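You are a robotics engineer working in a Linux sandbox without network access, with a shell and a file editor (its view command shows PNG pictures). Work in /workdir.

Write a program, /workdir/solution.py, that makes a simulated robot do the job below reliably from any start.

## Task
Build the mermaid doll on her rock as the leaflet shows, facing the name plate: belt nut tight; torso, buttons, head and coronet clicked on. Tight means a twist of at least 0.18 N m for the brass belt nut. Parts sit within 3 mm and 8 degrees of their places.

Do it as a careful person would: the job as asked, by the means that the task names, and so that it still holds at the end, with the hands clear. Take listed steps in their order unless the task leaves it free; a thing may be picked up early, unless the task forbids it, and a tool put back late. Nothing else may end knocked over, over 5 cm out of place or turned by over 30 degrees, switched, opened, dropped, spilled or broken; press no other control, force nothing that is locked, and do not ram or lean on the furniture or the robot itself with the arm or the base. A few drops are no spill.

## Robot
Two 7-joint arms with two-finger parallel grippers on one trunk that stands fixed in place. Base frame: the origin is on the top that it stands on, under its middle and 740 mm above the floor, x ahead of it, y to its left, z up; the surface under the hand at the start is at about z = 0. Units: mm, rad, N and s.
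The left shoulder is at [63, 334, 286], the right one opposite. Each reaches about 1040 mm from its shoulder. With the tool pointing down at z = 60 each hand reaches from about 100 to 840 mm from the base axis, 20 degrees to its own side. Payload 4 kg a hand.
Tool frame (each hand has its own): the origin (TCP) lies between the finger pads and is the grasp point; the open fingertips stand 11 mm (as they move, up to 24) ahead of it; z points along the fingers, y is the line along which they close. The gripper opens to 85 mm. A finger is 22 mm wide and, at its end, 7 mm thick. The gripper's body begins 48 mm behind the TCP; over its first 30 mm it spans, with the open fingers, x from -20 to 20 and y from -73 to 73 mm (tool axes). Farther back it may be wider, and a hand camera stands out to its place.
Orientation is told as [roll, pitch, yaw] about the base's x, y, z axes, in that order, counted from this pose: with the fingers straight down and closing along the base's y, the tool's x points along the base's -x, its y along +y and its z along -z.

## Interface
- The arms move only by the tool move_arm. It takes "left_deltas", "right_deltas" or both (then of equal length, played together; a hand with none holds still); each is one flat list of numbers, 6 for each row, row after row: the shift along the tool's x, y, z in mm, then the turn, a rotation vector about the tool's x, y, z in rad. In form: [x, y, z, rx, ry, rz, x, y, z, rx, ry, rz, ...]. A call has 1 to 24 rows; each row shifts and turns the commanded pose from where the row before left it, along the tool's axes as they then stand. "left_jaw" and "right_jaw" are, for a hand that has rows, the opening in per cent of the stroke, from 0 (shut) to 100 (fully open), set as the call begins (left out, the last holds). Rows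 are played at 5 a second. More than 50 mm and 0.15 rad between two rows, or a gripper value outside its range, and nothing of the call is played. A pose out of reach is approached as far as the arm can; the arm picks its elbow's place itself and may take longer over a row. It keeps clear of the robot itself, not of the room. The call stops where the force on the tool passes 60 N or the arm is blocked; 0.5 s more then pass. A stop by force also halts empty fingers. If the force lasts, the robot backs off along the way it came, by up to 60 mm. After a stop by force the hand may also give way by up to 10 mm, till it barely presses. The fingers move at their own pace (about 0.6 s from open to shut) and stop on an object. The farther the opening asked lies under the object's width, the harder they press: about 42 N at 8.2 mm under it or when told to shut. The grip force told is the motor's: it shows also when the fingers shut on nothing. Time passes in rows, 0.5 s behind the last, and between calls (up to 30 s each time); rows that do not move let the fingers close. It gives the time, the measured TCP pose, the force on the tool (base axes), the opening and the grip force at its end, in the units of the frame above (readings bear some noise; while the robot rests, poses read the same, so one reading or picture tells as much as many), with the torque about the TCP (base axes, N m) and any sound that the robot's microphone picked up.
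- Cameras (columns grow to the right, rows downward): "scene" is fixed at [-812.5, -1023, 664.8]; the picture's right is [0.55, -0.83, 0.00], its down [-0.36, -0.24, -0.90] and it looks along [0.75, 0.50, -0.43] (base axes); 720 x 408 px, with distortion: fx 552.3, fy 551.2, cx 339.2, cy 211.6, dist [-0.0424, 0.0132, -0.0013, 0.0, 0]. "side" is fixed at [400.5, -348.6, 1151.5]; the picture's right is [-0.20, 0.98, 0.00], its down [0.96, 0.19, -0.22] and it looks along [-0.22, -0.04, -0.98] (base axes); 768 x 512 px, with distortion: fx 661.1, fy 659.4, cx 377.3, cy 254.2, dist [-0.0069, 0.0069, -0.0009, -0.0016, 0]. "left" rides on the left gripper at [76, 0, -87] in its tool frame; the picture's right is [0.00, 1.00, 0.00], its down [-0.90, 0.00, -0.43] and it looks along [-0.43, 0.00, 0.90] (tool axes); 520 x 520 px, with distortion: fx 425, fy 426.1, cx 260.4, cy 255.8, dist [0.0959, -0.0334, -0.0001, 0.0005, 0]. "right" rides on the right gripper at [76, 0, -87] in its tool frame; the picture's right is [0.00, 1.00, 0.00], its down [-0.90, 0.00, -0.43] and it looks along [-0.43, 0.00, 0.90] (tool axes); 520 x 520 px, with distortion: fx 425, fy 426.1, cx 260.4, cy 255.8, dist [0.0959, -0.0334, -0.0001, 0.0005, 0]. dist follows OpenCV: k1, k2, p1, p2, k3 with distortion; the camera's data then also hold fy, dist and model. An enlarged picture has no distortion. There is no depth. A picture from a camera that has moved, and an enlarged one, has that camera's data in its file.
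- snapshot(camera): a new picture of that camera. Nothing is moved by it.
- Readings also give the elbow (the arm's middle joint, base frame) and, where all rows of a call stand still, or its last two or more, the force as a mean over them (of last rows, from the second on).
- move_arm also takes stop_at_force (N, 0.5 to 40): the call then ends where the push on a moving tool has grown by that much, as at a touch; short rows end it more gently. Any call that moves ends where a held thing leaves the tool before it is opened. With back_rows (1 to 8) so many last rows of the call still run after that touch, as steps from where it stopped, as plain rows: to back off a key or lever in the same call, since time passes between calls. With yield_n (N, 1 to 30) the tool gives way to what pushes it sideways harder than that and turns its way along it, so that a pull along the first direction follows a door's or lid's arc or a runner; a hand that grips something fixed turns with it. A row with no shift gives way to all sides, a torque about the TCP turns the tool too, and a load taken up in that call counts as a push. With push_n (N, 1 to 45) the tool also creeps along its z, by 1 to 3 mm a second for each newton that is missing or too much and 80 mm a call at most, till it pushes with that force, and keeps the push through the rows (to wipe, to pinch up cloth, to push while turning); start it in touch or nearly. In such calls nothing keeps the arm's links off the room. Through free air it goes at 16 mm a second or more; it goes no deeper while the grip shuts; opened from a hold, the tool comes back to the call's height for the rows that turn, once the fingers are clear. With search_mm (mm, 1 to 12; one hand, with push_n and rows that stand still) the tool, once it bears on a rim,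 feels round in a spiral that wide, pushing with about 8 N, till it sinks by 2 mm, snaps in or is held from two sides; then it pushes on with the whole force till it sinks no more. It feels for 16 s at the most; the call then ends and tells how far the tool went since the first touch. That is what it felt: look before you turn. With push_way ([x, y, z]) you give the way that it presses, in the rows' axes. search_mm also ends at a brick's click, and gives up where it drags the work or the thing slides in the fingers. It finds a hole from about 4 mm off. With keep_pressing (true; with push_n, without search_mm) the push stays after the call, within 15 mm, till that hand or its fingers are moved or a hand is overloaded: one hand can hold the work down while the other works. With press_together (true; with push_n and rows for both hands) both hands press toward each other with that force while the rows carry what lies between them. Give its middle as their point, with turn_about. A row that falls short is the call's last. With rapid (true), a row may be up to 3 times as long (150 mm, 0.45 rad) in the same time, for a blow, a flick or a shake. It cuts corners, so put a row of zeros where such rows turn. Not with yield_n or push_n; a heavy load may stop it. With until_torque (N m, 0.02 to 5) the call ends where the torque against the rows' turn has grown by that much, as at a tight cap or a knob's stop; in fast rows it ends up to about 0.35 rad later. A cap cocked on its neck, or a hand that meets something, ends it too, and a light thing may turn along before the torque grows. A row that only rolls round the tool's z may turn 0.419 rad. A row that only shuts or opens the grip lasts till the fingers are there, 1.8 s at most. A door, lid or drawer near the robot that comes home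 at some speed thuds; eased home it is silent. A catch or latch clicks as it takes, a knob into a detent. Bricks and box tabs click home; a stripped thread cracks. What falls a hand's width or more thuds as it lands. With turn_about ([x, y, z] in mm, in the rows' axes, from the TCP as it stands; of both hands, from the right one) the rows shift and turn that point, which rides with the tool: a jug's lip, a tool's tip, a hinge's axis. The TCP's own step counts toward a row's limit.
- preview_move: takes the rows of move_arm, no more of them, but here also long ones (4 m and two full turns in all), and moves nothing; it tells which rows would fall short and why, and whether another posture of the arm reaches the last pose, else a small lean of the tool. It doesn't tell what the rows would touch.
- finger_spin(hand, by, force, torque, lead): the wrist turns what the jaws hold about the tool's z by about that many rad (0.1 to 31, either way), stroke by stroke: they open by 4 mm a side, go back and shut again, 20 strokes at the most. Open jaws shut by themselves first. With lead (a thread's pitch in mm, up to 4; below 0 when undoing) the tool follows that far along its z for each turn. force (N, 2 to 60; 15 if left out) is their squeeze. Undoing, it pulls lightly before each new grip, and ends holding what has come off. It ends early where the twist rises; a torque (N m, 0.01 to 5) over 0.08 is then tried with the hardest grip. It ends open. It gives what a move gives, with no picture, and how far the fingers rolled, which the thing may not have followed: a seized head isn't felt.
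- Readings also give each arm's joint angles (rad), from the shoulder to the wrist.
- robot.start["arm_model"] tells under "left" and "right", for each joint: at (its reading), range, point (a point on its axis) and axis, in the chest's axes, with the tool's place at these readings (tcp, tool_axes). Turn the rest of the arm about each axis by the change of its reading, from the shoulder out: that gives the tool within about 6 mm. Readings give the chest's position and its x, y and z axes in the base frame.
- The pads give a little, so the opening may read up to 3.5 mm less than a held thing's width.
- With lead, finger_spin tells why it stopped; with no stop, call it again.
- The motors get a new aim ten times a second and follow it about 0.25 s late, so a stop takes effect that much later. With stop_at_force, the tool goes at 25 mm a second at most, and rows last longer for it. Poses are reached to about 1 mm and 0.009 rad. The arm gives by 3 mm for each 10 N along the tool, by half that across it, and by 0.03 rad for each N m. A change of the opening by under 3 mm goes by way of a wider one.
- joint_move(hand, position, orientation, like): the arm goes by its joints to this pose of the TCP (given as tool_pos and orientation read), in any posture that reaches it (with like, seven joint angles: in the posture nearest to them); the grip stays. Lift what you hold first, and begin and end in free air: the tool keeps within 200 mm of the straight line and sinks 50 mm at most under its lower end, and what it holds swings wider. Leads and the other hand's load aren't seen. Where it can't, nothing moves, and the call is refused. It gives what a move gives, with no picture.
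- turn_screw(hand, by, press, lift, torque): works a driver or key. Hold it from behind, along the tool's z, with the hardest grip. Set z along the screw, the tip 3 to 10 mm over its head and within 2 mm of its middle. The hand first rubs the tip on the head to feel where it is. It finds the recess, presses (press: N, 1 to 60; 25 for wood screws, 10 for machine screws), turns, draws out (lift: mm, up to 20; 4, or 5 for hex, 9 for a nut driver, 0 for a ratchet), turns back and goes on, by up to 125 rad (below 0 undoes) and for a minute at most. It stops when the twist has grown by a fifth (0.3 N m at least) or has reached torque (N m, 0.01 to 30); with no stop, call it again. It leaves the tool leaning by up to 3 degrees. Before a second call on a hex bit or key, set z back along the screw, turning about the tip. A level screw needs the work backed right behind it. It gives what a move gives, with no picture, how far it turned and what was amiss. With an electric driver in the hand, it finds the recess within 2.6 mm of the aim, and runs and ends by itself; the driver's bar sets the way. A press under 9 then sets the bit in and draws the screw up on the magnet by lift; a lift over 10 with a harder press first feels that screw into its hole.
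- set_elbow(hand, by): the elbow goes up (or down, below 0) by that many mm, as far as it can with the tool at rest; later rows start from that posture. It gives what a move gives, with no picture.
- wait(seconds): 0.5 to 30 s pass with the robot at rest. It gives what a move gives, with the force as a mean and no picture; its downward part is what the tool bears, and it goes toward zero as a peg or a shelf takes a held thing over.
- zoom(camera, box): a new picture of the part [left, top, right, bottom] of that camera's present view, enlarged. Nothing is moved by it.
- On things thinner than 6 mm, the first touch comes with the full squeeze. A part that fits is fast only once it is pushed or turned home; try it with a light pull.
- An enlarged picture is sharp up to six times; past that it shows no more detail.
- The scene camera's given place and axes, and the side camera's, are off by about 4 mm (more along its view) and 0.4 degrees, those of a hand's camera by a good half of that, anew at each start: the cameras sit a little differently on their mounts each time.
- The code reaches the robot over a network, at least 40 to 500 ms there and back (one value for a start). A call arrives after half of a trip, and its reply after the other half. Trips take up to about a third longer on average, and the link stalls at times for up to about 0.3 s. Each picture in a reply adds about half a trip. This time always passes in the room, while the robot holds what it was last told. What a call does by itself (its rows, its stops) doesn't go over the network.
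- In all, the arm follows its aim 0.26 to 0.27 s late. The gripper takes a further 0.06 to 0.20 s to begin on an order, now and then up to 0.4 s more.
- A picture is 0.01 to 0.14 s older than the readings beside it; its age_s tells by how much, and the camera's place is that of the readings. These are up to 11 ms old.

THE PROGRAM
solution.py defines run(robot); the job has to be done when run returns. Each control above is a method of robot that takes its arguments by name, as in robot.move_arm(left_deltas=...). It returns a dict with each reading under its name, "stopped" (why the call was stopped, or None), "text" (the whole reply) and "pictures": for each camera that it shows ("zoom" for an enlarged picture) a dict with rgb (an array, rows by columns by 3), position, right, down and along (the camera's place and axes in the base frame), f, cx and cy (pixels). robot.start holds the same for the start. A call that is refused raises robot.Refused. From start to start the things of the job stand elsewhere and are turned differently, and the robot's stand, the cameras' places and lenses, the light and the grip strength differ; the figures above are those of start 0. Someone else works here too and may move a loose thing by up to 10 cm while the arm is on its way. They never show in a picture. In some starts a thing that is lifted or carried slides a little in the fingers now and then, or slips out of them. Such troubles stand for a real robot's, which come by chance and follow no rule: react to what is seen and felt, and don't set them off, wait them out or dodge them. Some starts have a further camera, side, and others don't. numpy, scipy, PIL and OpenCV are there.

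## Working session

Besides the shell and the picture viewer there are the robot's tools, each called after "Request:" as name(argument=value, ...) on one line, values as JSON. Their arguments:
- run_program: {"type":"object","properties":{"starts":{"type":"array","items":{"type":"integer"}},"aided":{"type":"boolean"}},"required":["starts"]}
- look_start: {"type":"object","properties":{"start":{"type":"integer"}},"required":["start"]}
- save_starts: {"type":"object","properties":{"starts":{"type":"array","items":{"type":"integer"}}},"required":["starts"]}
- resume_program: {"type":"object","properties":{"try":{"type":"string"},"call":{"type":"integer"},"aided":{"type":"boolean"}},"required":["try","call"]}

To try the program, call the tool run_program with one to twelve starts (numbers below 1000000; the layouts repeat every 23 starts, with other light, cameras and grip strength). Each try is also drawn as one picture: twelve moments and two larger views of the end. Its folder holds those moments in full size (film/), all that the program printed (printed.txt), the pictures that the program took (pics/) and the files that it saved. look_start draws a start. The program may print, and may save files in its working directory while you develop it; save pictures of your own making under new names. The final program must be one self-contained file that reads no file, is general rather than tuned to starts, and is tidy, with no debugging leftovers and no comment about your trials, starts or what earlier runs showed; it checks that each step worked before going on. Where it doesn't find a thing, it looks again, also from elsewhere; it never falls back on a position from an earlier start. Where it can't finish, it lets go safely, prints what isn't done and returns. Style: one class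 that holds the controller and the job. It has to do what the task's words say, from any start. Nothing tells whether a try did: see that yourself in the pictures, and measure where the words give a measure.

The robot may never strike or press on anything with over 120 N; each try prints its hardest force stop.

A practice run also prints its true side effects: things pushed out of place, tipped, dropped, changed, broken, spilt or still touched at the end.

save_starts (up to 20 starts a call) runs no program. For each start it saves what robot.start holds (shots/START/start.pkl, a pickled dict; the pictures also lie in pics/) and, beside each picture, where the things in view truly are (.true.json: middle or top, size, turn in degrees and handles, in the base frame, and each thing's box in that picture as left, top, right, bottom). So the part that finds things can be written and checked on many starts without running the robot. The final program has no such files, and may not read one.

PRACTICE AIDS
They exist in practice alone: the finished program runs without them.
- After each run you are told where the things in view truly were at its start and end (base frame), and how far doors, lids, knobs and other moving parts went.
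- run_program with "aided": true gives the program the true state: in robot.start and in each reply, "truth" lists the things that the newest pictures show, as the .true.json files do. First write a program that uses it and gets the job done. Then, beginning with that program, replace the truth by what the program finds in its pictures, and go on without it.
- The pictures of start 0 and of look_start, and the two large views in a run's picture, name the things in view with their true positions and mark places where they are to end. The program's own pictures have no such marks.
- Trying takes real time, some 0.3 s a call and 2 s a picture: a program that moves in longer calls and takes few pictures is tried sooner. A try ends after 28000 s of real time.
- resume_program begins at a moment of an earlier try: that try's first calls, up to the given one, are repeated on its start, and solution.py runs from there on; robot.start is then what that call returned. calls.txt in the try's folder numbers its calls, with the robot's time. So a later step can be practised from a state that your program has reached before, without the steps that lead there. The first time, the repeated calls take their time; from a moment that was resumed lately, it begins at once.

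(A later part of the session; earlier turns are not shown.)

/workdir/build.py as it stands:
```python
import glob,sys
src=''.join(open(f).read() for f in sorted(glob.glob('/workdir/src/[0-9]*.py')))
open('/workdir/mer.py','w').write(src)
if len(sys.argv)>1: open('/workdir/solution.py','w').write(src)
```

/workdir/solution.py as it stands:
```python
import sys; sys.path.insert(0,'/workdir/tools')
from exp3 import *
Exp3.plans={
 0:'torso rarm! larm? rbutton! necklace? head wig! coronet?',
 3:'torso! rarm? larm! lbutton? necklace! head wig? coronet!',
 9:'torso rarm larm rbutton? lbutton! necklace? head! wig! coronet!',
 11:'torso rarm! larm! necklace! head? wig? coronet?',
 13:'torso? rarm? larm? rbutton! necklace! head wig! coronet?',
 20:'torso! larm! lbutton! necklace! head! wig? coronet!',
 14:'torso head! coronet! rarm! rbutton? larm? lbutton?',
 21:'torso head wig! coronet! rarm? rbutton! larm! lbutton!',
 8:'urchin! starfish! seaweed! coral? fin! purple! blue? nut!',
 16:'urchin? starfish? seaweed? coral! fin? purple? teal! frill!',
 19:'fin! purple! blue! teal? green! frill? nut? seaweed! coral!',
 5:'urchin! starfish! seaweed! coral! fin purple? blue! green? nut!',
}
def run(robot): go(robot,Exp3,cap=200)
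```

```bash
cd /workdir; python3 build.py; sed -n 1,420p mer.py
```

```text
"""Builds the mermaid doll on her rock.

Lengths are in mm and angles in degrees, except where the robot's own calls want radians. Every thing has a frame
with its origin at the foot of its hole or rod, z up and -y toward the name plate. Poses are 4 x 4 arrays.
"""
import itertools
from collections import Counter, namedtuple

import cv2
import numpy as np
from scipy.spatial import ConvexHull, cKDTree
from scipy.spatial.transform import Rotation


def spread_directions(count):
    """Unit vectors spread evenly over all directions."""
    level, turn = (2 * np.arange(count) + 1) / count - 1, np.arange(count) * np.pi * (3 - 5 ** 0.5)
    return np.c_[np.sqrt(1 - level ** 2) * np.cos(turn), np.sqrt(1 - level ** 2) * np.sin(turn), level]


BALL = 1.01 * spread_directions(240)
DIRECTIONS = spread_directions(2000)
UP = np.array([0.0, 0.0, 1.0])

HANDS = ("left", "right")
SHOULDER = {"left": np.array([60.0, 330.0, 286.0]), "right": np.array([60.0, -330.0, 286.0])}
UPPER_ARM, FOREARM, WRIST = 420.8, 314.3, 309.5
POINTING_DOWN = np.diag([-1.0, 1.0, -1.0, 1.0])
STROKE = 85.0
# The hand camera in the tool's frame, and its lens.
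CAMERA = np.array([[0, -0.9028, -0.4301, 75.7], [1, 0, 0, 0], [0, -0.4301, 0.9028, -86.7], [0, 0, 0, 1]])
PICTURE = 520

# Hue (degrees) and strength against the table's colour, and the spreads across and along the hue.
COLOURS = {
    "red": (32, 0.41, 0.04, 0.08), "weed": (141, 0.30, 0.04, 0.07), "orange": (53, 0.33, 0.03, 0.06),
    "brass": (70, 0.31, 0.03, 0.07), "teal": (-143, 0.30, 0.05, 0.06), "purple": (-70, 0.24, 0.045, 0.055),
    "yellow": (77, 0.32, 0.03, 0.06), "white": (-106, 0.0, 0.02, 0.03), "pink": (-27, 0.14, 0.05, 0.035),
    "green": (146, 0.21, 0.035, 0.045), "blue": (-108, 0.34, 0.045, 0.07), "button": (46, 0.37, 0.03, 0.06),
    "wood": (60, 0.14, 0.02, 0.03), "silver": (-104, 0.02, 0.025, 0.04), "skin": (-108, 0.095, 0.025, 0.03),
    "yarn": (37, 0.60, 0.05, 0.11), "stone": (-110, 0.04, 0.03, 0.04), "gold": (70, 0.31, 0.03, 0.07),
    "iris": (-154, 0.23, 0.05, 0.08), "lips": (26, 0.28, 0.05, 0.11), "rouge": (12, 0.11, 0.04, 0.04),
    "chrome": (60, 0.02, 0.025, 0.07),
}

# Colours that stand out by being lighter or darker than what is behind them.
LIGHTER, DARKER = ("white", "silver", "brass", "gold", "chrome"), ("stone", "brass", "gold", "chrome")
# How far a ribbed or toothed rim strays from the smooth outline.
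ROUGHNESS = {"yellow": 0.9, "white": 0.35, "stone": 1.5, "yarn": 0.5}
# Convex pieces by colour. A lathe is x, y, depth to width, and pairs of radius and height; a tube is a row of
# x, y, z and radius; blades are a row of heading, foot and length, and one of per cent along, reach and half sizes;
# a skirt is pairs of radius and height, and a row of heading, radius and height along its hem.
# A piece whose colour is not listed above takes room and hides others, but isn't looked for.
_ARM = [("skin", "lathe", 0, 0, 1, [7.2, 0, 8.2, 2, 8.2, 8.1, 7, 10.1]),
        ("skin", "tube", [-11.8, 0, 2.7, 5.4, -15.7, 0.6, -13, 5.5, -17.7, -0.5, -28.7, 4.9, -17.3, -8.3, -36.6, 4.5,
                          -16.1, -19.4, -43, 3.6]),
        ("skin", "egg", -15, -27.4, -46.5, 3.1, 7.6, 5.4, 0),
        ("fingers", "prism", -57, -45, [-16, -30, -13, -30, -12, -43, -16, -43])]
SHAPES = {
    "rock": [("brass", "lathe", 0, 0, 1, [2.9, 28, 2.9, 151.7, 2, 153.7]),
             ("brass", "lathe", 0, 0, 1, [2, 153.5, 2, 174.8, 1.3, 176.5]),
             ("brass", "mirror", "lathe", 70, -30, 1, [1.9, 28, 1.9, 36.8, 1.3, 38]),
             ("brass", "mirror", "lathe", 72, 22, 1, [1.9, 28, 1.9, 36.8, 1.3, 38]),
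             ("plate", "box", -25, 25, -87, -82, 7, 19), ("base", "lathe", 0, 0, 0.765, [111, 0, 112, 15, 101, 28])],
    "boulder": [("stone", "lathe", 0, 0, 0.76, [108, 0, 109, 15, 101, 28])],
    "tray": [("wood", "box", -108.4, 98, -127.5, 118, 0, 8),
             ("post", "box", -39, -30, 85, 94, 8, 76), ("post", "box", 20, 29, 85, 94, 8, 76),
             ("post", "lathe", 62.7, 0, 1, [5.5, 8, 5.5, 73]), ("post", "lathe", 62.7, 0, 1, [2.3, 73, 2.3, 85]),
             ("post", "lathe", 62.7, 0, 1, [14.5, 66, 14.5, 73]),
             ("post", "lathe", 0, 0, 1, [3.5, 8, 3.5, 21]), ("post", "lathe", -66, 0, 1, [2, 8, 2, 21]),
             ("post", "lathe", -34.6, 89.5, 1, [3, 76, 3, 88]), ("post", "lathe", 24.4, 89.5, 1, [3, 76, 3, 88])],
    "urchin": [("white", "lathe", 0, 0, 1, [9.8, 0, 14.6, 4.5, 14.9, 9.5, 13.3, 14.9, 9.3, 18.1, 4, 19])],
    "starfish": [("orange", "lathe", 0, 0, 1, [9, 0, 9.2, 4.6, 8.9, 9.1, 6.1, 14]),
                 ("orange", "round", 5, "tube", [9.1, 0, 6.1, 5.3, 18.6, 0, 3.1, 2.5])],
    "seaweed": [("weed", "lathe", 0, 0, 1, [10.5, 0, 10.5, 8.8, 7.3, 14]),
                ("weed", "blades", [17, 13, 55.4, 137, 13, 43.2, 258, 13, 34.2],
                 [0, 1.5, 1.5, 1, 20, 5.4, 3.5, 2, 37, 8.1, 4.6, 2.2, 47, 7.2, 4.6, 2.4, 68, 4.7, 3.8, 1.6,
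                  84, 6.7, 2.9, 1.3, 100, 9.2, 1.7, 0.8])],
    "coral": [("red", "lathe", 0, 0, 1, [10.5, 0, 10.5, 8.8, 7.3, 14]),
              ("red", "tube", [0, 0, 14.8, 4.8, 1.2, 0, 29.9, 4, 0, 0, 43.1, 3.4, -2, 0, 57.6, 2.9]),
              ("red", "tube", [1.6, 0, 25.3, 2.6, 8.6, 0, 32.5, 2.6, 10.9, 0, 42.5, 2.1]),
              ("red", "tube", [0.3, 0.4, 42.3, 2.8, 4.7, 7.2, 49.5, 2.6, 5.9, 9.3, 59.8, 2.1]),
              ("red", "tube", [-1.2, 1.1, 31.2, 2.7, -4.4, 7.2, 37.4, 2.8, -5.6, 9.4, 47.8, 2.1]),
              ("red", "tube", [-0.5, -1.6, 37.7, 3.6, -4.2, -7.1, 42.3, 2.5, -5.4, -9.6, 52.7, 2.1])],
    "fin": [("pink", "lathe", 0, 0, 1, [10.9, 0, 12.8, 2, 13, 8.4, 10.3, 12]),
            ("pink", "egg", 0, -16.8, 5.9, 10.7, 10.6, 5.7, 0),
            ("pink", "mirror", "egg", 21, -41.9, 5.4, 30.5, 15.1, 5, -60)],
    "purple": [("purple", "lathe", 0, 0, 1, [11.5, 0, 13.3, 4, 15.2, 10, 16.1, 16, 16.5, 20.5, 14, 24])],
    "blue": [("blue", "lathe", 0, 0, 1, [15.1, 0, 17.1, 4, 19.2, 10, 20.4, 16, 21, 20.5, 18.7, 24])],
    "teal": [("teal", "lathe", 0, 0, 1, [19.9, 0, 21.5, 4, 23.6, 10, 24.5, 16, 25.1, 20.5, 22.5, 24])],
    "green": [("green", "lathe", 0, 0, 1, [23.7, 0, 25, 4, 26.4, 10, 26.8, 16, 27.1, 20.6, 24.8, 24])],
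    "frill": [("yellow", "lathe", 0, 0, 1, [27.8, 0, 28.2, 4.5, 26.7, 8, 24.8, 10])],
    "nut": [("gold", "lathe", 0, 0, 1, [12.7, 0, 14.2, 1, 14.2, 9.5, 12.9, 12])],
    "torso": [("skin", "lathe", 0, 0, 0.8, [13.6, 0, 14.5, 3, 17.6, 32, 18.2, 40, 18, 50, 13.7, 54.3, 8, 55.6]),
              ("skin", "lathe", 0, 0, 1, [7.5, 54, 7.2, 63.9]),
              ("skin", "mirror", "box", 15, 32.2, -5.2, 5.2, 36.7, 43.5),
              ("brass", "mirror", "box", 25.7, 30.4, -2.4, 2.4, 43, 60),
              ("wood", "lathe", 0, 0, 1, [3.8, 62, 3.8, 78.4, 3.2, 79.6]),
              ("purple", "mirror", "egg", 10, -13.2, 35.7, 7, 2.5, 5.5, 16)],
    "right arm": _ARM,
    "left arm": [(colour, "flip", *entry) for colour, *entry in _ARM],
    "button": [("button", "lathe", 0, 0, 1, [7.6, 0, 7.9, 0.7, 8, 7.4, 6.4, 8.9, 3, 10.3])],
    "necklace": [("silver", "lathe", 0, 0, 1, [10.4, 0, 11.4, 1.2, 11.4, 6.6, 10.4, 7.4]),
                 ("white", "round", 12, "tube", [11.5, 0, 3.9, 2.5])],
    "head": [("skin", "lathe", 0, 0, 1, [9.2, 0, 15.4, 5.8, 19.5, 15.2, 20.4, 25.6, 19.5, 35, 15.4, 42.4, 5, 45]),
             ("skin", "egg", 0, -19.8, 20, 1.8, 2.1, 3, 0), ("lips", "egg", 0, -17.4, 11.3, 4.3, 0.9, 2, 0),
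             ("iris", "mirror", "egg", 8.3, -18.8, 25.9, 1.8, 0.5, 2, 24),
             ("rouge", "mirror", "egg", 11.2, -16.2, 17, 3.1, 0.5, 1.8, 35),
             ("brass", "lathe", 0, 0, 1, [2.4, 44, 2.4, 59.1, 1.5, 60.7])],
    "wig": [("yarn", "lathe", 0, 0, 1, [22.4, -7, 19.5, -2.5, 15.1, 1.3, 4, 2]),
            ("yarn", "mirror", "skirt", [21, -14, 17.5, 0, 23.4, -8.4, 28, -19.5],
             [-15, 28, -35, 12, 27.7, -35.5, 38, 27.3, -40.5, 64, 26.7, -53.5, 90, 27.4, -56.3])],
    "coronet": [("chrome", "lathe", 0, 0, 1, [9, 0, 9.5, 12]), ("silver", "lathe", 0, 0, 1, [10.4, 11.8, 9.2, 12.8]),
                ("white", "round", 8, "tube", [8.6, 0, 14.2, 1.6])],
}


# A grip: the point between the pads in the part's frame, the part's width there, the turns of the line along
# which the fingers may close (0 is the part's y), and how far the hand may lean.
Grip = namedtuple("Grip", "place width closings tilt", defaults=[90])
ANY_WAY = tuple(range(0, 360, 15))
ALONG_X, ALONG_Y = (90, 270), (0, 180)
NEAR_X = tuple(turn for turn in ANY_WAY if 45 <= turn % 180 <= 135)
ARM_HUB = Grip((0, 0, 5), 16.4, ANY_WAY)
PLANT_GRIPS = [Grip((0, 0, 6), 21, ANY_WAY), Grip((0, 0, 11), 20.5, ANY_WAY)]
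# A part, in the leaflet's order. host and place: where it ends; peg: how far it slides on; period: the turn that
# leaves it looking the same (0: round); tilt: how far the hand may lean while fitting it; fixing: what holds it;
# grips: the one for fitting it, then any that will do for shifting it.
Part = namedtuple("Part", "shape host place peg period tilt fixing grips")
PARTS = {
    "urchin": Part("urchin", "rock", (70, -30, 28), 10, 0, 26, None, [Grip((0, 0, 8), 30, ANY_WAY)]),
    "starfish": Part("starfish", "rock", (-70, -30, 28), 10, 72, 12, None, [Grip((5, 0, 0.2), 40, ALONG_Y)]),
    "seaweed": Part("seaweed", "rock", (72, 22, 28), 10, 360, 26, None, PLANT_GRIPS),
    "coral": Part("coral", "rock", (-72, 22, 28), 10, 360, 26, None, PLANT_GRIPS),
    "fin": Part("fin", "rock", (0, 0, 28), 149, 360, 34, None,
                [Grip((0, 0, 4.2), 26, NEAR_X), Grip((0, -20.6, 5), 67, ALONG_Y, 12),
                 Grip((25, -49, 5), 30, (120, 300), 26), Grip((-25, -49, 5), 30, (60, 240), 26)]),
    "purple tail section": Part("purple", "rock", (0, 0, 40), 137, 0, 39, None, [Grip((0, 0, 19), 33, ANY_WAY)]),
    "blue tail section": Part("blue", "rock", (0, 0, 64), 113, 0, 39, None, [Grip((0, 0, 19), 42, ANY_WAY)]),
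    "teal tail section": Part("teal", "rock", (0, 0, 88), 89, 0, 39, None, [Grip((0, 0, 19), 50, ANY_WAY)]),
    "green tail section": Part("green", "rock", (0, 0, 112), 65, 0, 39, None, [Grip((0, 0, 19), 54, ANY_WAY)]),
    "frill": Part("frill", "rock", (0, 0, 136), 41, 0, 12, None, [Grip((0, 0, 5), 56, ANY_WAY)]),
    "nut": Part("nut", "rock", (0, 0, 146), 31, 0, 0, "thread", [Grip((0, 0, 11), 28, ANY_WAY)]),
    "torso": Part("torso", "rock", (0, 0, 159.5), 17.5, 360, 12, "click",
                  [Grip((0, -0.7, 42), 30, ALONG_Y), Grip((0, 0, 14), 32, NEAR_X), Grip((0, 0, 14), 27, ANY_WAY)]),
    "right arm": Part("right arm", "torso", (-28, 0, 44.5), 15.5, 360, 26, None,
                      [Grip((-3, 0, 5), 16, ALONG_Y), ARM_HUB, Grip((-16, 0, -15), 11, ANY_WAY)]),
    "left arm": Part("left arm", "torso", (28, 0, 44.5), 15.5, 360, 26, None,
                     [Grip((3, 0, 5), 16, ALONG_Y), ARM_HUB, Grip((16, 0, -15), 11, ANY_WAY)]),
    "right button": Part("button", "torso", (-28, 0, 54.3), 6, 0, 12, "click", [Grip((0, 0, 5), 16, ANY_WAY)]),
    "left button": Part("button", "torso", (28, 0, 54.3), 6, 0, 12, "click", [Grip((0, 0, 5), 16, ANY_WAY)]),
    "necklace": Part("necklace", "torso", (0, 0, 56), 23.6, 30, 12, None, [Grip((0, 0, 3), 27, (15,))]),
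    "head": Part("head", "torso", (0, 0, 64), 15.6, 360, 12, "click",
                 [Grip((0, 0, 25), 40.5, range(45, 136, 15)), Grip((0, 0, 24), 41, ANY_WAY)]),
    "wig": Part("wig", "head", (0, 0, 47.5), 13.2, 360, 26, None,
                [Grip((0, 0, -19), 56, ALONG_X), Grip((0, 2.5, -15), 51, ANY_WAY)]),
    "coronet": Part("coronet", "head", (0, 0, 49.5), 11.2, 45, 12, "click", [Grip((0, 0, 11.5), 20.5, (0, 15, 30))]),
}
# Where the parts that come on the tray lie in its frame.
ON_TRAY = {
    "torso": (-66.5, 0, 8), "head": (0, 0, 8), "wig": (62.7, 0, 75), "right arm": (-34.6, 89.5, 76),
    "left arm": (24.4, 89.5, 76), "right button": (-82, -84.6, 8), "left button": (-42.8, -84.6, 8),
    "necklace": (10.2, -84.6, 8), "coronet": (62.7, -84.6, 8),
}
HANGING = ("right arm", "left arm", "wig")  # the parts that can't stand
PALE = ("urchin", "necklace", "coronet")  # those that have about the table's colour
FREE_TO_TURN = ("urchin", "starfish", "seaweed", "coral", "fin", "wig")
FACE = ("iris", "lips", "rouge")
# How the hand may lean for a standing part and for a tipped one; above 0 the camera's side is the lower.
TILTS = (0, -6, 6, -12, 12, -26, 24, -32, 34, -38, 39)
STEEP = (0, -15, 15, -30, 30, -42, 41, 47, -52, -60)
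TIPPED = 8  # the least lean of a part that doesn't count as standing
SEEN = 0.33  # the least score of a fit that counts as seeing a thing
STILL_SEEN = 0.21  # the same where a thing is known to have been a moment ago
SEATED = 2.8  # the most that a part may be measured above its seat
NUT_TORQUE = 0.25
PATIENCE = 3600  # the seconds after which the job is given up
# Where round its aim a part is tried that bears on the tip of its peg.
PECKS = [radius * np.array([np.cos(turn), np.sin(turn), 0]) for radius, count in ((0, 1), (1.4, 6), (2.6, 8))
         for turn in np.arange(count) * 2 * np.pi / count]

Match = namedtuple("Match", "pose score mount")
Choice = namedtuple("Choice", "cost hand grip width")
Load = namedtuple("Load", "name pose width")


class Setback(Exception):
    """A step did not go as planned."""


class Overdue(Exception):
    """The time allowed has run out."""


class MermaidBuilder:
    """The controller of both arms and the job."""

    def __init__(self, robot):
        self.robot = robot
        self.readings = dict(robot.start)
        self.shapes = {name: self.shape(entries) for name, entries in SHAPES.items()}
        self.shapes.update({name: self.shapes[part.shape] for name, part in PARTS.items()})
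        self.clouds = {name: self.cloud(pieces) for name, pieces in self.shapes.items()}
        self.rest_leans = {name: self.toppling(name) for name in PARTS}
        self.poses = {}  # the things that are not in a hand
        self.load = dict.fromkeys(HANDS)  # a hand's part and its pose in the tool's frame
        self.missing = {}  # where things were last seen
        self.taken = set()  # the parts that have been in a hand
        self.fallen = set()  # those that have slipped out of it
        self.mounted = []  # the parts on their pegs
        self.fast = set()  # those that have clicked or are tight
        self.fitted = set()  # those that have been checked
        self.struck = set()  # those that a falling part may have hit since
        self.raked = Counter()  # how often each part has been dragged
        self.blanks = []  # places where a part seemed to be and could not be taken
        self.room = None  # where the rock first stood, in front of the leaflet
        self.aim = {hand: self.tool(hand) for hand in HANDS}
        self.hand = "left"  # the hand at work; the other one keeps out of its way
        self.mount = {hand: np.eye(4) for hand in HANDS}
        self.white = {}
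        self.clicked = False  # whether a click has been heard since this was last cleared
        self.slipped = False  # whether a part has left the fingers since they last took one
        self.setbacks = 0  # how many there have been since then
        self.deadline = np.inf
        self.failed = []  # tool poses that an arm failed to reach
    # ------------------------------------------------------------------ geometry

    @staticmethod
    def frame(x=0.0, y=0.0, z=0.0, yaw=0.0, pitch=0.0, roll=0.0):
        """A 4 x 4 pose from a place (mm) and turns (degrees)."""
        (ca, cb, cc), (sa, sb, sc) = (of(np.radians([yaw, pitch, roll])) for of in (np.cos, np.sin))
        return np.array([[ca * cb, ca * sb * sc - sa * cc, ca * sb * cc + sa * sc, x],
                         [sa * cb, sa * sb * sc + ca * cc, sa * sb * cc - ca * sc, y],
                         [-sb, cb * sc, cb * cc, z], [0, 0, 0, 1]])

    @staticmethod
    def twist(step):
        """A 4 x 4 pose from a shift and a rotation vector."""
        pose = np.eye(4)
        pose[:3, :3] = Rotation.from_rotvec(step[3:]).as_matrix()
        pose[:3, 3] = step[:3]
        return pose

    @staticmethod
    def untwist(pose):
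        return np.r_[pose[:3, 3], Rotation.from_matrix(pose[:3, :3]).as_rotvec()]

    @staticmethod
    def carry(pose, points):
        return np.asarray(points, float) @ pose[:3, :3].T + pose[:3, 3]

    @staticmethod
    def shifted(pose, by):
        pose = pose.copy()
        pose[:3, 3] += by
        return pose

    @staticmethod
    def yaw_of(pose):
        return float(np.degrees(np.arctan2(pose[1, 0] - pose[0, 1], pose[0, 0] + pose[1, 1])))

    @staticmethod
    def lean_of(pose):
        return float(np.degrees(np.arccos(np.clip(pose[2, 2], -1, 1))))

    @staticmethod
    def wrap(angle, period=360.0):
        return (angle + period / 2) % period - period / 2

    @classmethod
    def solid(cls, kind, *size):
        """The corner points of the convex pieces that one entry of a shape stands for."""
        if kind == "lathe":
            x, y, depth, profile = size
            radius, height = np.reshape(profile, (-1, 2)).T
            turn = np.linspace(0, 2 * np.pi, 40 if radius.max() > 6 else 16, endpoint=False)
            return [np.stack([x + np.outer(radius, np.cos(turn)), y + depth * np.outer(radius, np.sin(turn)),
                              np.outer(height, turn * 0 + 1)], -1).reshape(-1, 3)]
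        if kind == "skirt":
            hems, pieces = np.reshape(size[1], (-1, 3)), []
            for ribs in np.linspace(hems[:-1], hems[1:], 4, axis=1):
                pieces.append(np.vstack([cls.carry(cls.frame(yaw=turn), [
                    (out, 0, z) for out, z in np.reshape([*size[0], radius, hem, radius - 4, hem], (-1, 2))])
                    for turn, radius, hem in ribs]))
            return pieces
        if kind == "box":
            return [np.array(list(itertools.product(size[0:2], size[2:4], size[4:6])), float)]
        if kind == "prism":
            rim = np.reshape(size[2], (-1, 2))
            return [np.vstack([np.c_[rim, np.full(len(rim), z)] for z in size[:2]])]
        if kind == "egg":
            return [cls.carry(cls.frame(*size[:3], size[6]), BALL * size[3:6])]
        if kind == "tube":
            balls = [node[:3] + BALL[::3] * node[3] for node in np.reshape(size[0], (-1, 4))]
            return [np.vstack(pair) for pair in zip(balls, balls[1:])] or balls
        if kind == "blades":
            turn = np.linspace(0, 2 * np.pi, 12, endpoint=False)
            rings = np.array([[np.c_[out * np.cos(way) + a * np.cos(turn), out * np.sin(way) + b * np.sin(turn),
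                                     foot + share / 100 * length + 0 * turn]
                               for share, out, a, b in np.reshape(size[1], (-1, 4))]
                              for way, foot, length in np.reshape(size[0], (-1, 3)) * [np.pi / 180, 1, 1]])
            return list(np.concatenate([rings[:, :-1], rings[:, 1:]], 2).reshape(-1, 24, 3))
        if kind == "round":
            count = size[0]
            return [cls.carry(cls.frame(yaw=360 * k / count), piece)
                    for k in range(count) for piece in cls.solid(*size[1:])]
        sides = {"mirror": (1, -1), "flip": (-1,)}[kind]
        return [piece * [side, 1, 1] for side in sides for piece in cls.solid(*size)]

    @classmethod
    def shape(cls, entries):
        """Convex pieces with their colours, bounding planes and bounding spheres."""
        pieces = []
        for colour, *entry in entries:
            for points in cls.solid(*entry):
                middle = (points.min(0) + points.max(0)) / 2
                pieces.append(dict(colour=colour, points=points, middle=middle,
                                   radius=np.linalg.norm(points - middle, axis=1).max(),
                                   planes=np.unique(ConvexHull(points).equations.round(4), axis=0)))
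        return pieces

    @staticmethod
    def cloud(pieces):
        """Points about 3 mm apart on a shape's surface, and sparser on broad pieces."""
        found = []
        for piece in pieces:
            points = piece["points"]
            pitch = 3.0 if np.median(np.ptp(points, axis=0)) < 80 else 8.0
            corners = points[ConvexHull(points).simplices]
            count = int(np.ceil(np.linalg.norm(corners - np.roll(corners, 1, 1), axis=-1).max() / pitch))
            shares = np.array([(a, b, count - a - b) for a in range(count + 1) for b in range(count + 1 - a)]) / count
            dense = np.vstack([points, np.einsum("sk,tkd->tsd", shares, corners).reshape(-1, 3)])
            found.append(dense[np.unique(np.round(dense / pitch), axis=0, return_index=True)[1]])
        return np.vstack(found)


    def merged(self, origin, poses):
        """One shape, in the frame of origin, from things at these poses."""
        pieces = []
        for name, pose in poses.items():
            local = np.linalg.inv(origin) @ pose
            pieces += [dict(piece, points=self.carry(local, piece["points"]), middle=self.carry(local, piece["middle"]),
                            planes=piece["planes"] @ np.linalg.inv(local)) for piece in self.shapes[name]]
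        return pieces
    # ------------------------------------------------------------------ fitting shapes to pictures

    def project(self, view, points):
        seen = self.carry(view["inverse"], points)
        return seen[..., :2] / np.maximum(seen[..., 2:], 1.0) * view["f"] + view["centre"]

    @staticmethod
    def rays(view, pixels):
        """Directions in the base frame, scaled so that their factor is the depth."""
        flat = (np.asarray(pixels, float) - view["centre"]) / view["f"]
        return np.concatenate([flat, np.ones_like(flat[..., :1])], -1) @ view["pose"][:3, :3].T

    def on_level(self, view, pixels, height):
        rays, eye = self.rays(view, pixels), view["pose"][:3, 3]
        return eye + rays * (height - eye[2]) / np.minimum(rays[..., 2:], -1e-3)

    def first_hits(self, view, pixels, things):
        """For each pixel the depth, the thing's number and the colour of what it shows."""
        rays = self.rays(view, pixels)
        depth = np.full(len(rays), np.inf)
        number = np.full(len(rays), -1)
        colour = np.full(len(rays), "", dtype="U12")
        square = (rays ** 2).sum(1)
        for k, (pieces, pose) in enumerate(things):
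            eye = (view["pose"][:3, 3] - pose[:3, 3]) @ pose[:3, :3]
            ways = rays @ pose[:3, :3]
            for piece in pieces:
                to = piece["middle"] - eye
                near = np.flatnonzero(to @ to - (ways @ to) ** 2 / square < piece["radius"] ** 2)
                if not len(near):
                    continue
                planes = piece["planes"]
                slope = ways[near] @ planes[:, :3].T
                cut = -(planes[:, :3] @ eye + planes[:, 3]) / np.where(np.abs(slope) < 1e-9, 1e-9, slope)
                enter = np.where(slope < 0, cut, 0).max(1)
                hit = (enter < np.where(slope < 0, np.inf, cut).min(1)) & (enter < depth[near])
                depth[near[hit]], number[near[hit]], colour[near[hit]] = enter[hit], k, piece["colour"]
        return depth, number, colour

    def outline(self, view, pieces, pose, others=()):
        """Visible outline points of a shape: places on it, pixels, outward normals and colours."""
        scale = view["f"] / max(self.carry(view["inverse"] @ pose, pieces[0]["middle"])[2], 30)
        step = max(2.0, 0.7 * scale)
        found = []
        for k, piece in enumerate(pieces):
            if piece["colour"] not in COLOURS:
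                continue
            pixels = self.project(view, self.carry(pose, piece["points"]))
            first = cv2.convexHull(pixels.astype(np.float32), returnPoints=False).ravel()
            second = np.roll(first, -1)
            edge = pixels[second] - pixels[first]
            length = np.linalg.norm(edge, axis=1) + 1e-9
            ends = np.cumsum(length)
            along = np.arange(step / 2, min(ends[-1], 4000), step)
            i = np.searchsorted(ends, along)
            share = (1 - (ends[i] - along) / length[i])[:, None]
            found.append((piece["points"][first[i]] * (1 - share) + piece["points"][second[i]] * share,
                          edge[i, ::-1] * [1, -1] / length[i, None], np.full(len(i), piece["colour"], dtype="U12"),
                          np.c_[np.full(len(i), k), first[i], second[i], share]))
        points, normals, colours, source = (np.concatenate(column) for column in zip(*found))
        placed = self.carry(pose, points)
        pixels, depth = self.project(view, placed), self.carry(view["inverse"], placed)[:, 2]
        keep = ((pixels > 4) & (pixels < np.array(view["rgb"].shape[1::-1]) - 5)).all(1) & (depth > 20)
        things = [(pieces, pose), *others, *view["hand"]]
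        for offset in (0.3, 0.9, -0.3):
            i = np.flatnonzero(keep)
            hit, number, colour = self.first_hits(view, pixels[i] + normals[i] * offset * max(scale, 2.5), things)
            if offset > 0:
                keep[i] = (number < 0) | ((colour != colours[i]) & (hit > depth[i] - 0.5))
            else:
                keep[i] = (number < 0) | ((number == 0) & (colour == colours[i]))
        return dict(points=points[keep], pixels=pixels[keep], normals=normals[keep], colours=colours[keep],
                    source=source[keep], scale=scale)

    @staticmethod
    def chroma(rgb):
```

```bash
cd /workdir; cat tools/nominal.py; cat tools/sim.py; cat /tmp/sp3.py
```

```text
from sim import *
import sim
for s in map(int,sys.argv[1:]):
    R=Robot(None); M=Sim(R); M.poses=dict(full_layout(G,s)); M.room=M.poses['rock']; M.lives=3; M.hand='right' if M.room[1,3]<0 else 'left'; R.true=dict(M.poses); t=time.time()
    og=Sim.go_and_see
    try:
        for n in PARTS:
            M.name=n
            if n in M.poses: M.steps.append(n[:2]+':'); M.attempt(M.add,n)
        M.finish(); ok=True
    except Exception as e: ok=False; M.steps.append(repr(e))
    print(s,ok,'simtime %.0f'%R.t,' '.join(M.steps).replace(' put','>').replace(': ',':'),R.flags,'%.0fs'%(time.time()-t),flush=True)
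"""Kinematic stand-in for the robot with perfect sight: tests the planning of falls. usage: sim.py SEED0 SEED1 [part words]"""
import os; os.environ['OMP_NUM_THREADS']=os.environ['OPENBLAS_NUM_THREADS']='1'
import sys; sys.path.insert(0,'/workdir'); sys.path.insert(0,'/workdir/tools')
from layouts import *
import mer,time,traceback
np.set_printoptions(precision=0,suppress=True,linewidth=200)
G=MermaidBuilder(Fake); HULL={}
def com(name):
    per=0 if name=='head' else PARTS[name].period; return G.clouds[name].mean(0)*[bool(per),bool(per),1]
def settle(name,P):
    if name not in HULL:
        pts=np.vstack([p['points'] for p in G.shapes[name] if p['colour'] not in FACE]); HULL[name]=pts[ConvexHull(pts).vertices]-com(name)
    H=HULL[name]; R=P[:3,:3].copy(); c=G.carry(P,com(name))
    for step in (4,1,0.25):
        D=np.array([Rotation.from_rotvec(np.radians(step)*G.frame(yaw=h)[:3,0]).as_matrix() for h in range(0,360,15)])
        for _ in range(200):
            h=-((D@R)[:,2]@H.T).min(1)
            if h.min()>=-(H@R[2]).min()-1e-4*step: break
            R=D[h.argmin()]@R
    Q=np.eye(4); Q[:3,:3]=R; Q[:3,3]=np.r_[c[:2],-(H@R[2]).min()]-R@com(name)
    return G.frame(*Q[:2,3],0,G.yaw_of(Q)) if G.lean_of(Q)<3 and name not in HANGING else Q
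class Robot:
    class Refused(Exception): pass
    def __init__(s,true):
        s.true=true; s.held=None; s.target=None; s.open=dict.fromkeys(HANDS,85.); s.flags=[]; s.q={}; s.cmd={}; s.skip=set(); s.t=0
        for h in HANDS:
            side=1 if h=='left' else -1
            s.cmd[h]=G.frame(*SHOULDER[h][:2],430,side*105)@G.frame(270,yaw=180)@POINTING_DOWN; s.q[h]=G.posture(h,s.cmd[h])
        s.start=s.read()
    def read(s):
        r=dict(stopped=None,time=s.t,text='')
        for h in HANDS:
            r.update({h+'_tool_pos':s.cmd[h][:3,3],h+'_orientation':Rotation.from_matrix((s.cmd[h]@POINTING_DOWN)[:3,:3]).as_euler('xyz'),h+'_opening':s.open[h],h+'_wrist_force':[0,0,0],h+'_joint angles':s.q[h]})
        return r
    def flag(s,t,v=0):
        who=[f.name for f in traceback.extract_stack(limit=9) if f.name in dir(MermaidBuilder) and f.name not in('call','move','rise','check','jaws')][-2:]
        k=t+'@'+'>'.join(who)
        if not any(f.startswith(k) for f in s.flags): s.flags.append(k+':%.0f'%v)
    def check(s,h,T):
        for n,P in s.true.items():
            if s.held and n==s.held[1] or np.linalg.norm(P[:2,3]-T[:2,3])>480: continue
            pts=G.carry(P,G.clouds[n]); g=G.hand_gap(T,s.open[h],pts)
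            if g<-2.5 and n not in s.skip: s.flag('HIT '+n,g)
            if s.held and s.held[0]==h:
                L=G.carry(T@s.held[2],G.clouds[s.held[1]])
                if np.linalg.norm(L.mean(0)-s.m.seat(s.held[1])[:3,3]+0,axis=0)>0 and np.linalg.norm((T@s.held[2]-s.m.seat(s.held[1]))[:2,3])>4 and np.linalg.norm((T@s.held[2]-s.origin)[:3,3])>6 and (pts.max(0)>L.min(0)).all() and (pts.min(0)<L.max(0)).all():
                    loc=G.carry(np.linalg.inv(P),L); d=min((loc@p['planes'][:,:3].T+p['planes'][:,3]).max(1).min() for p in G.shapes[n] if not(p['colour']=='post' and s.held[1] in HANGING))
                    if d<-1.5: s.flag('LOADHIT '+n,d)
        C=G.hand_corners(T,s.open[h]); G.room=s.m.room
        if G.room_gap(C)<-2: s.flag('ROOM',G.room_gap(C))
        if C[:,2].min()<-2.5: s.flag('TABLE',C[:,2].min())
    def move_arm(s,**a):
        h='left' if 'left_deltas' in a else 'right'; rows=np.reshape(a[h+'_deltas'],(-1,6))
        assert 1<=len(rows)<=24 and np.linalg.norm(rows[:,:3],axis=1).max()<=50 and np.linalg.norm(rows[:,3:],axis=1).max()<=0.15
        if h+'_jaw' in a:
            o=a[h+'_jaw']*0.85
            if s.held and s.held[0]==h:
                if o>s.open[h]+2: s.release(); s.open[h]=o
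            elif s.target and o<s.target[1] and np.linalg.norm(G.carry(s.true[s.target[0]],G.clouds[s.target[0]])-s.cmd[h][:3,3],axis=1).min()<45:
                n=s.target[0]; s.held=(h,n,np.linalg.inv(s.cmd[h])@s.true[n]); s.open[h]=s.target[1]; s.origin=s.true[n]
            else: s.open[h]=o
        gone=0
        for row in rows:
            k=max(1,int((np.linalg.norm(row[:3])+300*np.linalg.norm(row[3:]))/14))
            for i in range(k):
                gone+=np.linalg.norm(row[:3])/k+300*np.linalg.norm(row[3:])/k
                if gone>5: gone=0; s.check(h,s.cmd[h]@G.twist(row*(i+1)/k))
            s.cmd[h]=s.cmd[h]@G.twist(row); q=G.posture(h,s.cmd[h]); s.t+=0.2
            if q is None: s.flag('UNREACH')
            else: s.q[h]=q
        s.check(h,s.cmd[h]); s.t+=1
        return s.read()
    def release(s):
        h,n,P=s.held; P=s.cmd[h]@P; s.held=None; seat=s.m.seat(n); s.skip={n}
        if np.linalg.norm((P-seat)[:2,3])<3 and G.lean_of(P)<3: s.true[n]=G.frame(*seat[:3,3],G.yaw_of(P))
        else: s.true[n]=settle(n,P)
    def joint_move(s,hand,position,orientation,like):
        a,b=s.cmd[hand][:3,3],np.array(position); far=0
        for q in np.linspace(s.q[hand],like,14):
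            T=G.chain(hand,q)[1]; s.check(hand,T); u=np.clip((T[:3,3]-a)@(b-a)/((b-a)@(b-a)+1e-9),0,1); far=max(far,np.linalg.norm(T[:3,3]-a-u*(b-a)))
        if far>200: s.flag('wide',far)
        s.q[hand]=np.array(like); s.cmd[hand]=G.twist(np.r_[position,Rotation.from_euler('xyz',orientation).as_rotvec()])@POINTING_DOWN; s.t+=6
        return s.read()
    def finger_spin(s,**a): return dict(s.read(),stopped='twist')
class Sim(MermaidBuilder):
    def __init__(s,robot):
        s.robot=robot; s.__dict__.update({k:v for k,v in MermaidBuilder.__dict__.items() if 0}); sh,cl=MermaidBuilder.shape,MermaidBuilder.cloud
        s.shape=lambda e:next((G.shapes[n] for n,x in SHAPES.items() if x is e),None) or sh(e); s.cloud=lambda p:next(G.clouds[n] for n in G.shapes if G.shapes[n] is p)
        s.toppling=lambda n:G.rest_leans[n]
        super().__init__(robot); robot.m=s; s.steps=[]; mer.print=lambda t:s.steps.append('!'+t[9:50])
    def snapshot(s,hand):
        C=s.aim[hand]@CAMERA; s.white[hand]=np.ones(3); s.steps.append('.')
        return s.make_view(hand,dict(rgb=np.ones((520,520,3),np.uint8),cx=260,cy=256,f=425,position=C[:3,3],right=C[:3,0],down=C[:3,1],along=C[:3,2]))
    def recognise(s,hand,view,name):
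        P=s.robot.true[name]; pts=s.carry(P,s.clouds[name][::7]); px=s.project(view,pts)
        shown=((px>0)&(px<PICTURE)).all(1)&(s.first_hits(view,px,view['hand'])[1]<0)
        taken=s.first_hits(view,s.project(view,s.middle(name,P)[None]),s.company(view,'rock','tray'))[1][0]>=0
        if shown.mean()>0.8 and not taken:
            s.go_and_see(hand,s.middle(name,P),230,(15,0,28,-12),name); s.poses[name]=P; s.robot.skip=set(); s.steps.append('<%.0f>'%s.lean_of(P))
    def examine(s,hand,name,guess,doubt,turns): return Match(s.robot.true[name],0.8,None),dict(tool=s.aim[hand])
    def see_load(s,hand,free=False): return dict(tool=s.aim[hand])
    def see_doll(s,*a): pass
    def see_peg(s,*a): pass
    def press(s,hand,name): s.fast.add(name)
    def inspect(s,name):
        s.go_and_see(s.hand,s.middle(name,s.seat(name)),190+0.6*PARTS[name].peg,(0,15,-12,-25)); s.poses[name]=s.robot.true[name]; s.robot.skip=set(); return 0,0
    def grasp(s,name,c,*a):
        s.robot.target=(name,c.width); s.steps.append('%s%s%.0f/%.0f'%('' if name==s.name else name[:4]+':',c.hand[0].upper(),np.degrees(np.arcsin(-(s.poses[name]@c.grip)[2,0]))+0.01,c.cost))
        s.robot.skip={name}
        try: super().grasp(name,c,*a)
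        finally: s.robot.target=None
    def set_down(s,hand): super().set_down(hand); s.steps.append('set')
    def slide(s,name):
        r=super().slide(name); s.steps+=['slid']*r; return r
    def put(s,hand): super().put(hand); s.steps.append('put%.0f'%s.lean_of(s.aim[hand]@POINTING_DOWN))
    def tighten(s): s.robot.skip={'nut'}; super().tighten()
    def rake(s,name):
        s.robot.skip={name}; P=s.poses[name]; r=super().rake(name)
        if r:
            Q=settle(name,s.shifted(P,(s.missing[name]-P)[:3,3]*1.6)); s.robot.true[name]=s.shifted(Q,UP*s.level(s.middle(name,Q))); s.steps.append('RAKE')
        return r
    def recover(s):
        s.lives-=1
        if s.lives<0: raise TimeoutError
        super().recover()
LAY={}
def case(seed,names=None,fall=True):
    rng=np.random.default_rng(seed); s=int(rng.integers(23)); order=list(PARTS); name=order[seed%20] if not names else names[seed%len(names)]
    if s not in LAY: LAY[s]=full_layout(G,s)
    R=Robot(None); M=Sim(R); M.poses=dict(LAY[s]); M.room=M.poses['rock']; M.name=name; M.lives=3
    if name not in M.poses: return
    for n in order[:order.index(name)]: M.poses[n]=M.seat(n); M.mounted.append(n); M.fitted.add(n); M.taken.add(n)
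    a,b=M.poses[name][:3,3],M.seat(name)[:3,3]; M.hand='right' if M.room[1,3]<0 else 'left'; R.true=dict(M.poses); where=''
    if fall:
        M.taken.add(name); M.lose(name); pts=M.obstacles(); rolls=PARTS[name].period in (0,30,45) or name=='head'
        while True:
            u=rng.uniform(0,1.05); p=a+(b-a)*u; M.missing[name]=M.frame(*p[:2],200); Q=np.eye(4); Q[:3,:3]=Rotation.random(random_state=rng).as_matrix(); Q=settle(name,Q)
            way=rng.normal(size=2)*(25+u*(110 if rolls and M.is_tipped(Q) and M.lean_of(Q)<150 else 35)); n=int(np.linalg.norm(way))+1; last=None
            for q in np.linspace(p[:2],p[:2]+way,n+1):
                P=M.shifted(Q,np.r_[q-M.carry(Q,com(name))[:2],0]); lev=M.level(np.r_[q,0]); P[2,3]+=lev
                if M.clearance(name,P,pts)>1.5: last=P; where={0:'table',8:'tray',28:'rock'}[lev]
                elif last is not None and lev>=M.level(M.middle(name,last)): break
            if last is not None:
                x,y,_=M.carry(np.linalg.inv(M.room),last[:3,3])
                if x<500 and y>-370: break
        R.true[name]=last; where+=' gap %.0f at %s'%(M.clearance(name,last,pts),M.carry(np.linalg.inv(M.room),last[:3,3])[:2])
    t=time.time()
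    try: ok=M.attempt(M.add,name)
    except TimeoutError: ok=False
    except Exception: ok=False; M.steps.append(traceback.format_exc()[-600:])
    print('%s %d L%d %s %s | %s | %s %.0fs'%('ok  ' if ok else 'FAIL',seed,s,name[:9],where,' '.join(M.steps),' '.join(R.flags),time.time()-t),flush=True)
    return M
if __name__=='__main__':
    a=sys.argv[1:]; fall=os.environ.get('FALL','1')=='1'
    for seed in (range(int(a[0]),int(a[1])) if ',' not in a[0] else map(int,a[0].strip(',').split(','))):
        case(seed,[n for n in PARTS if any(w in n for w in a[2:])],fall)
import sys; sys.path.insert(0,'/workdir/tools')
from vv import *
import re
def rank(run,k,name,xy,count=30):
    v=vload(run,k); M.lose(name); M.blanks=[]; rests=M.rests(name); under=M.on_level(v,v['centre']-[0,30],0)
    if len(xy)==3: xy=M.on_level(v,np.array(xy[:2],float),8)[:2]
    g=[x for r in rests for x in M.guesses(name,under,r)]
    ms=M.matches(v,M.shapes[name],g,np.inf,count,(),20)
    d=[np.linalg.norm(M.middle(name,m.pose)[:2]-xy) for m in ms]; i=next((i for i,x in enumerate(d) if x<18),None)
    s=[np.linalg.norm(M.middle(name,p)[:2]-xy)<18 for p in M.spot(v,name,rests)]
    print(run,k,name,'rank',i,'%.2f'%(ms[i].score if i is not None else 0),'others',[round(m.score,2) for m,x in zip(ms,d) if x>=18][:4],'spot',s.index(True) if True in s else None,flush=True)
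if __name__=='__main__':
    rank('028_start475',206,'coronet',(153,-158)); rank('028_start475',215,'coronet',(153,-158)); rank('026_start16',89,'coronet',(490,348,0)); rank('026_start16',89,'necklace',(279,190,0)); rank('026_start10',83,'necklace',(234,-30))
    if len(sys.argv)>1:
      for f in sorted(glob.glob('/workdir/runs/02[678]*')):
        run=f.split('/')[-1]; seen=set()
        for k,name,x,y in re.findall(r'LYING #(\d+)-\d+ ([a-z ]+) \[ *(\S+) +(\S+)',open(f+'/log.txt').read()):
            if name in seen or 'none' in name or name in('coronet',) or name=='starfish' and run[:3]=='027': continue
            seen.add(name); rank(run,int(k),name,(float(x),float(y)))
```

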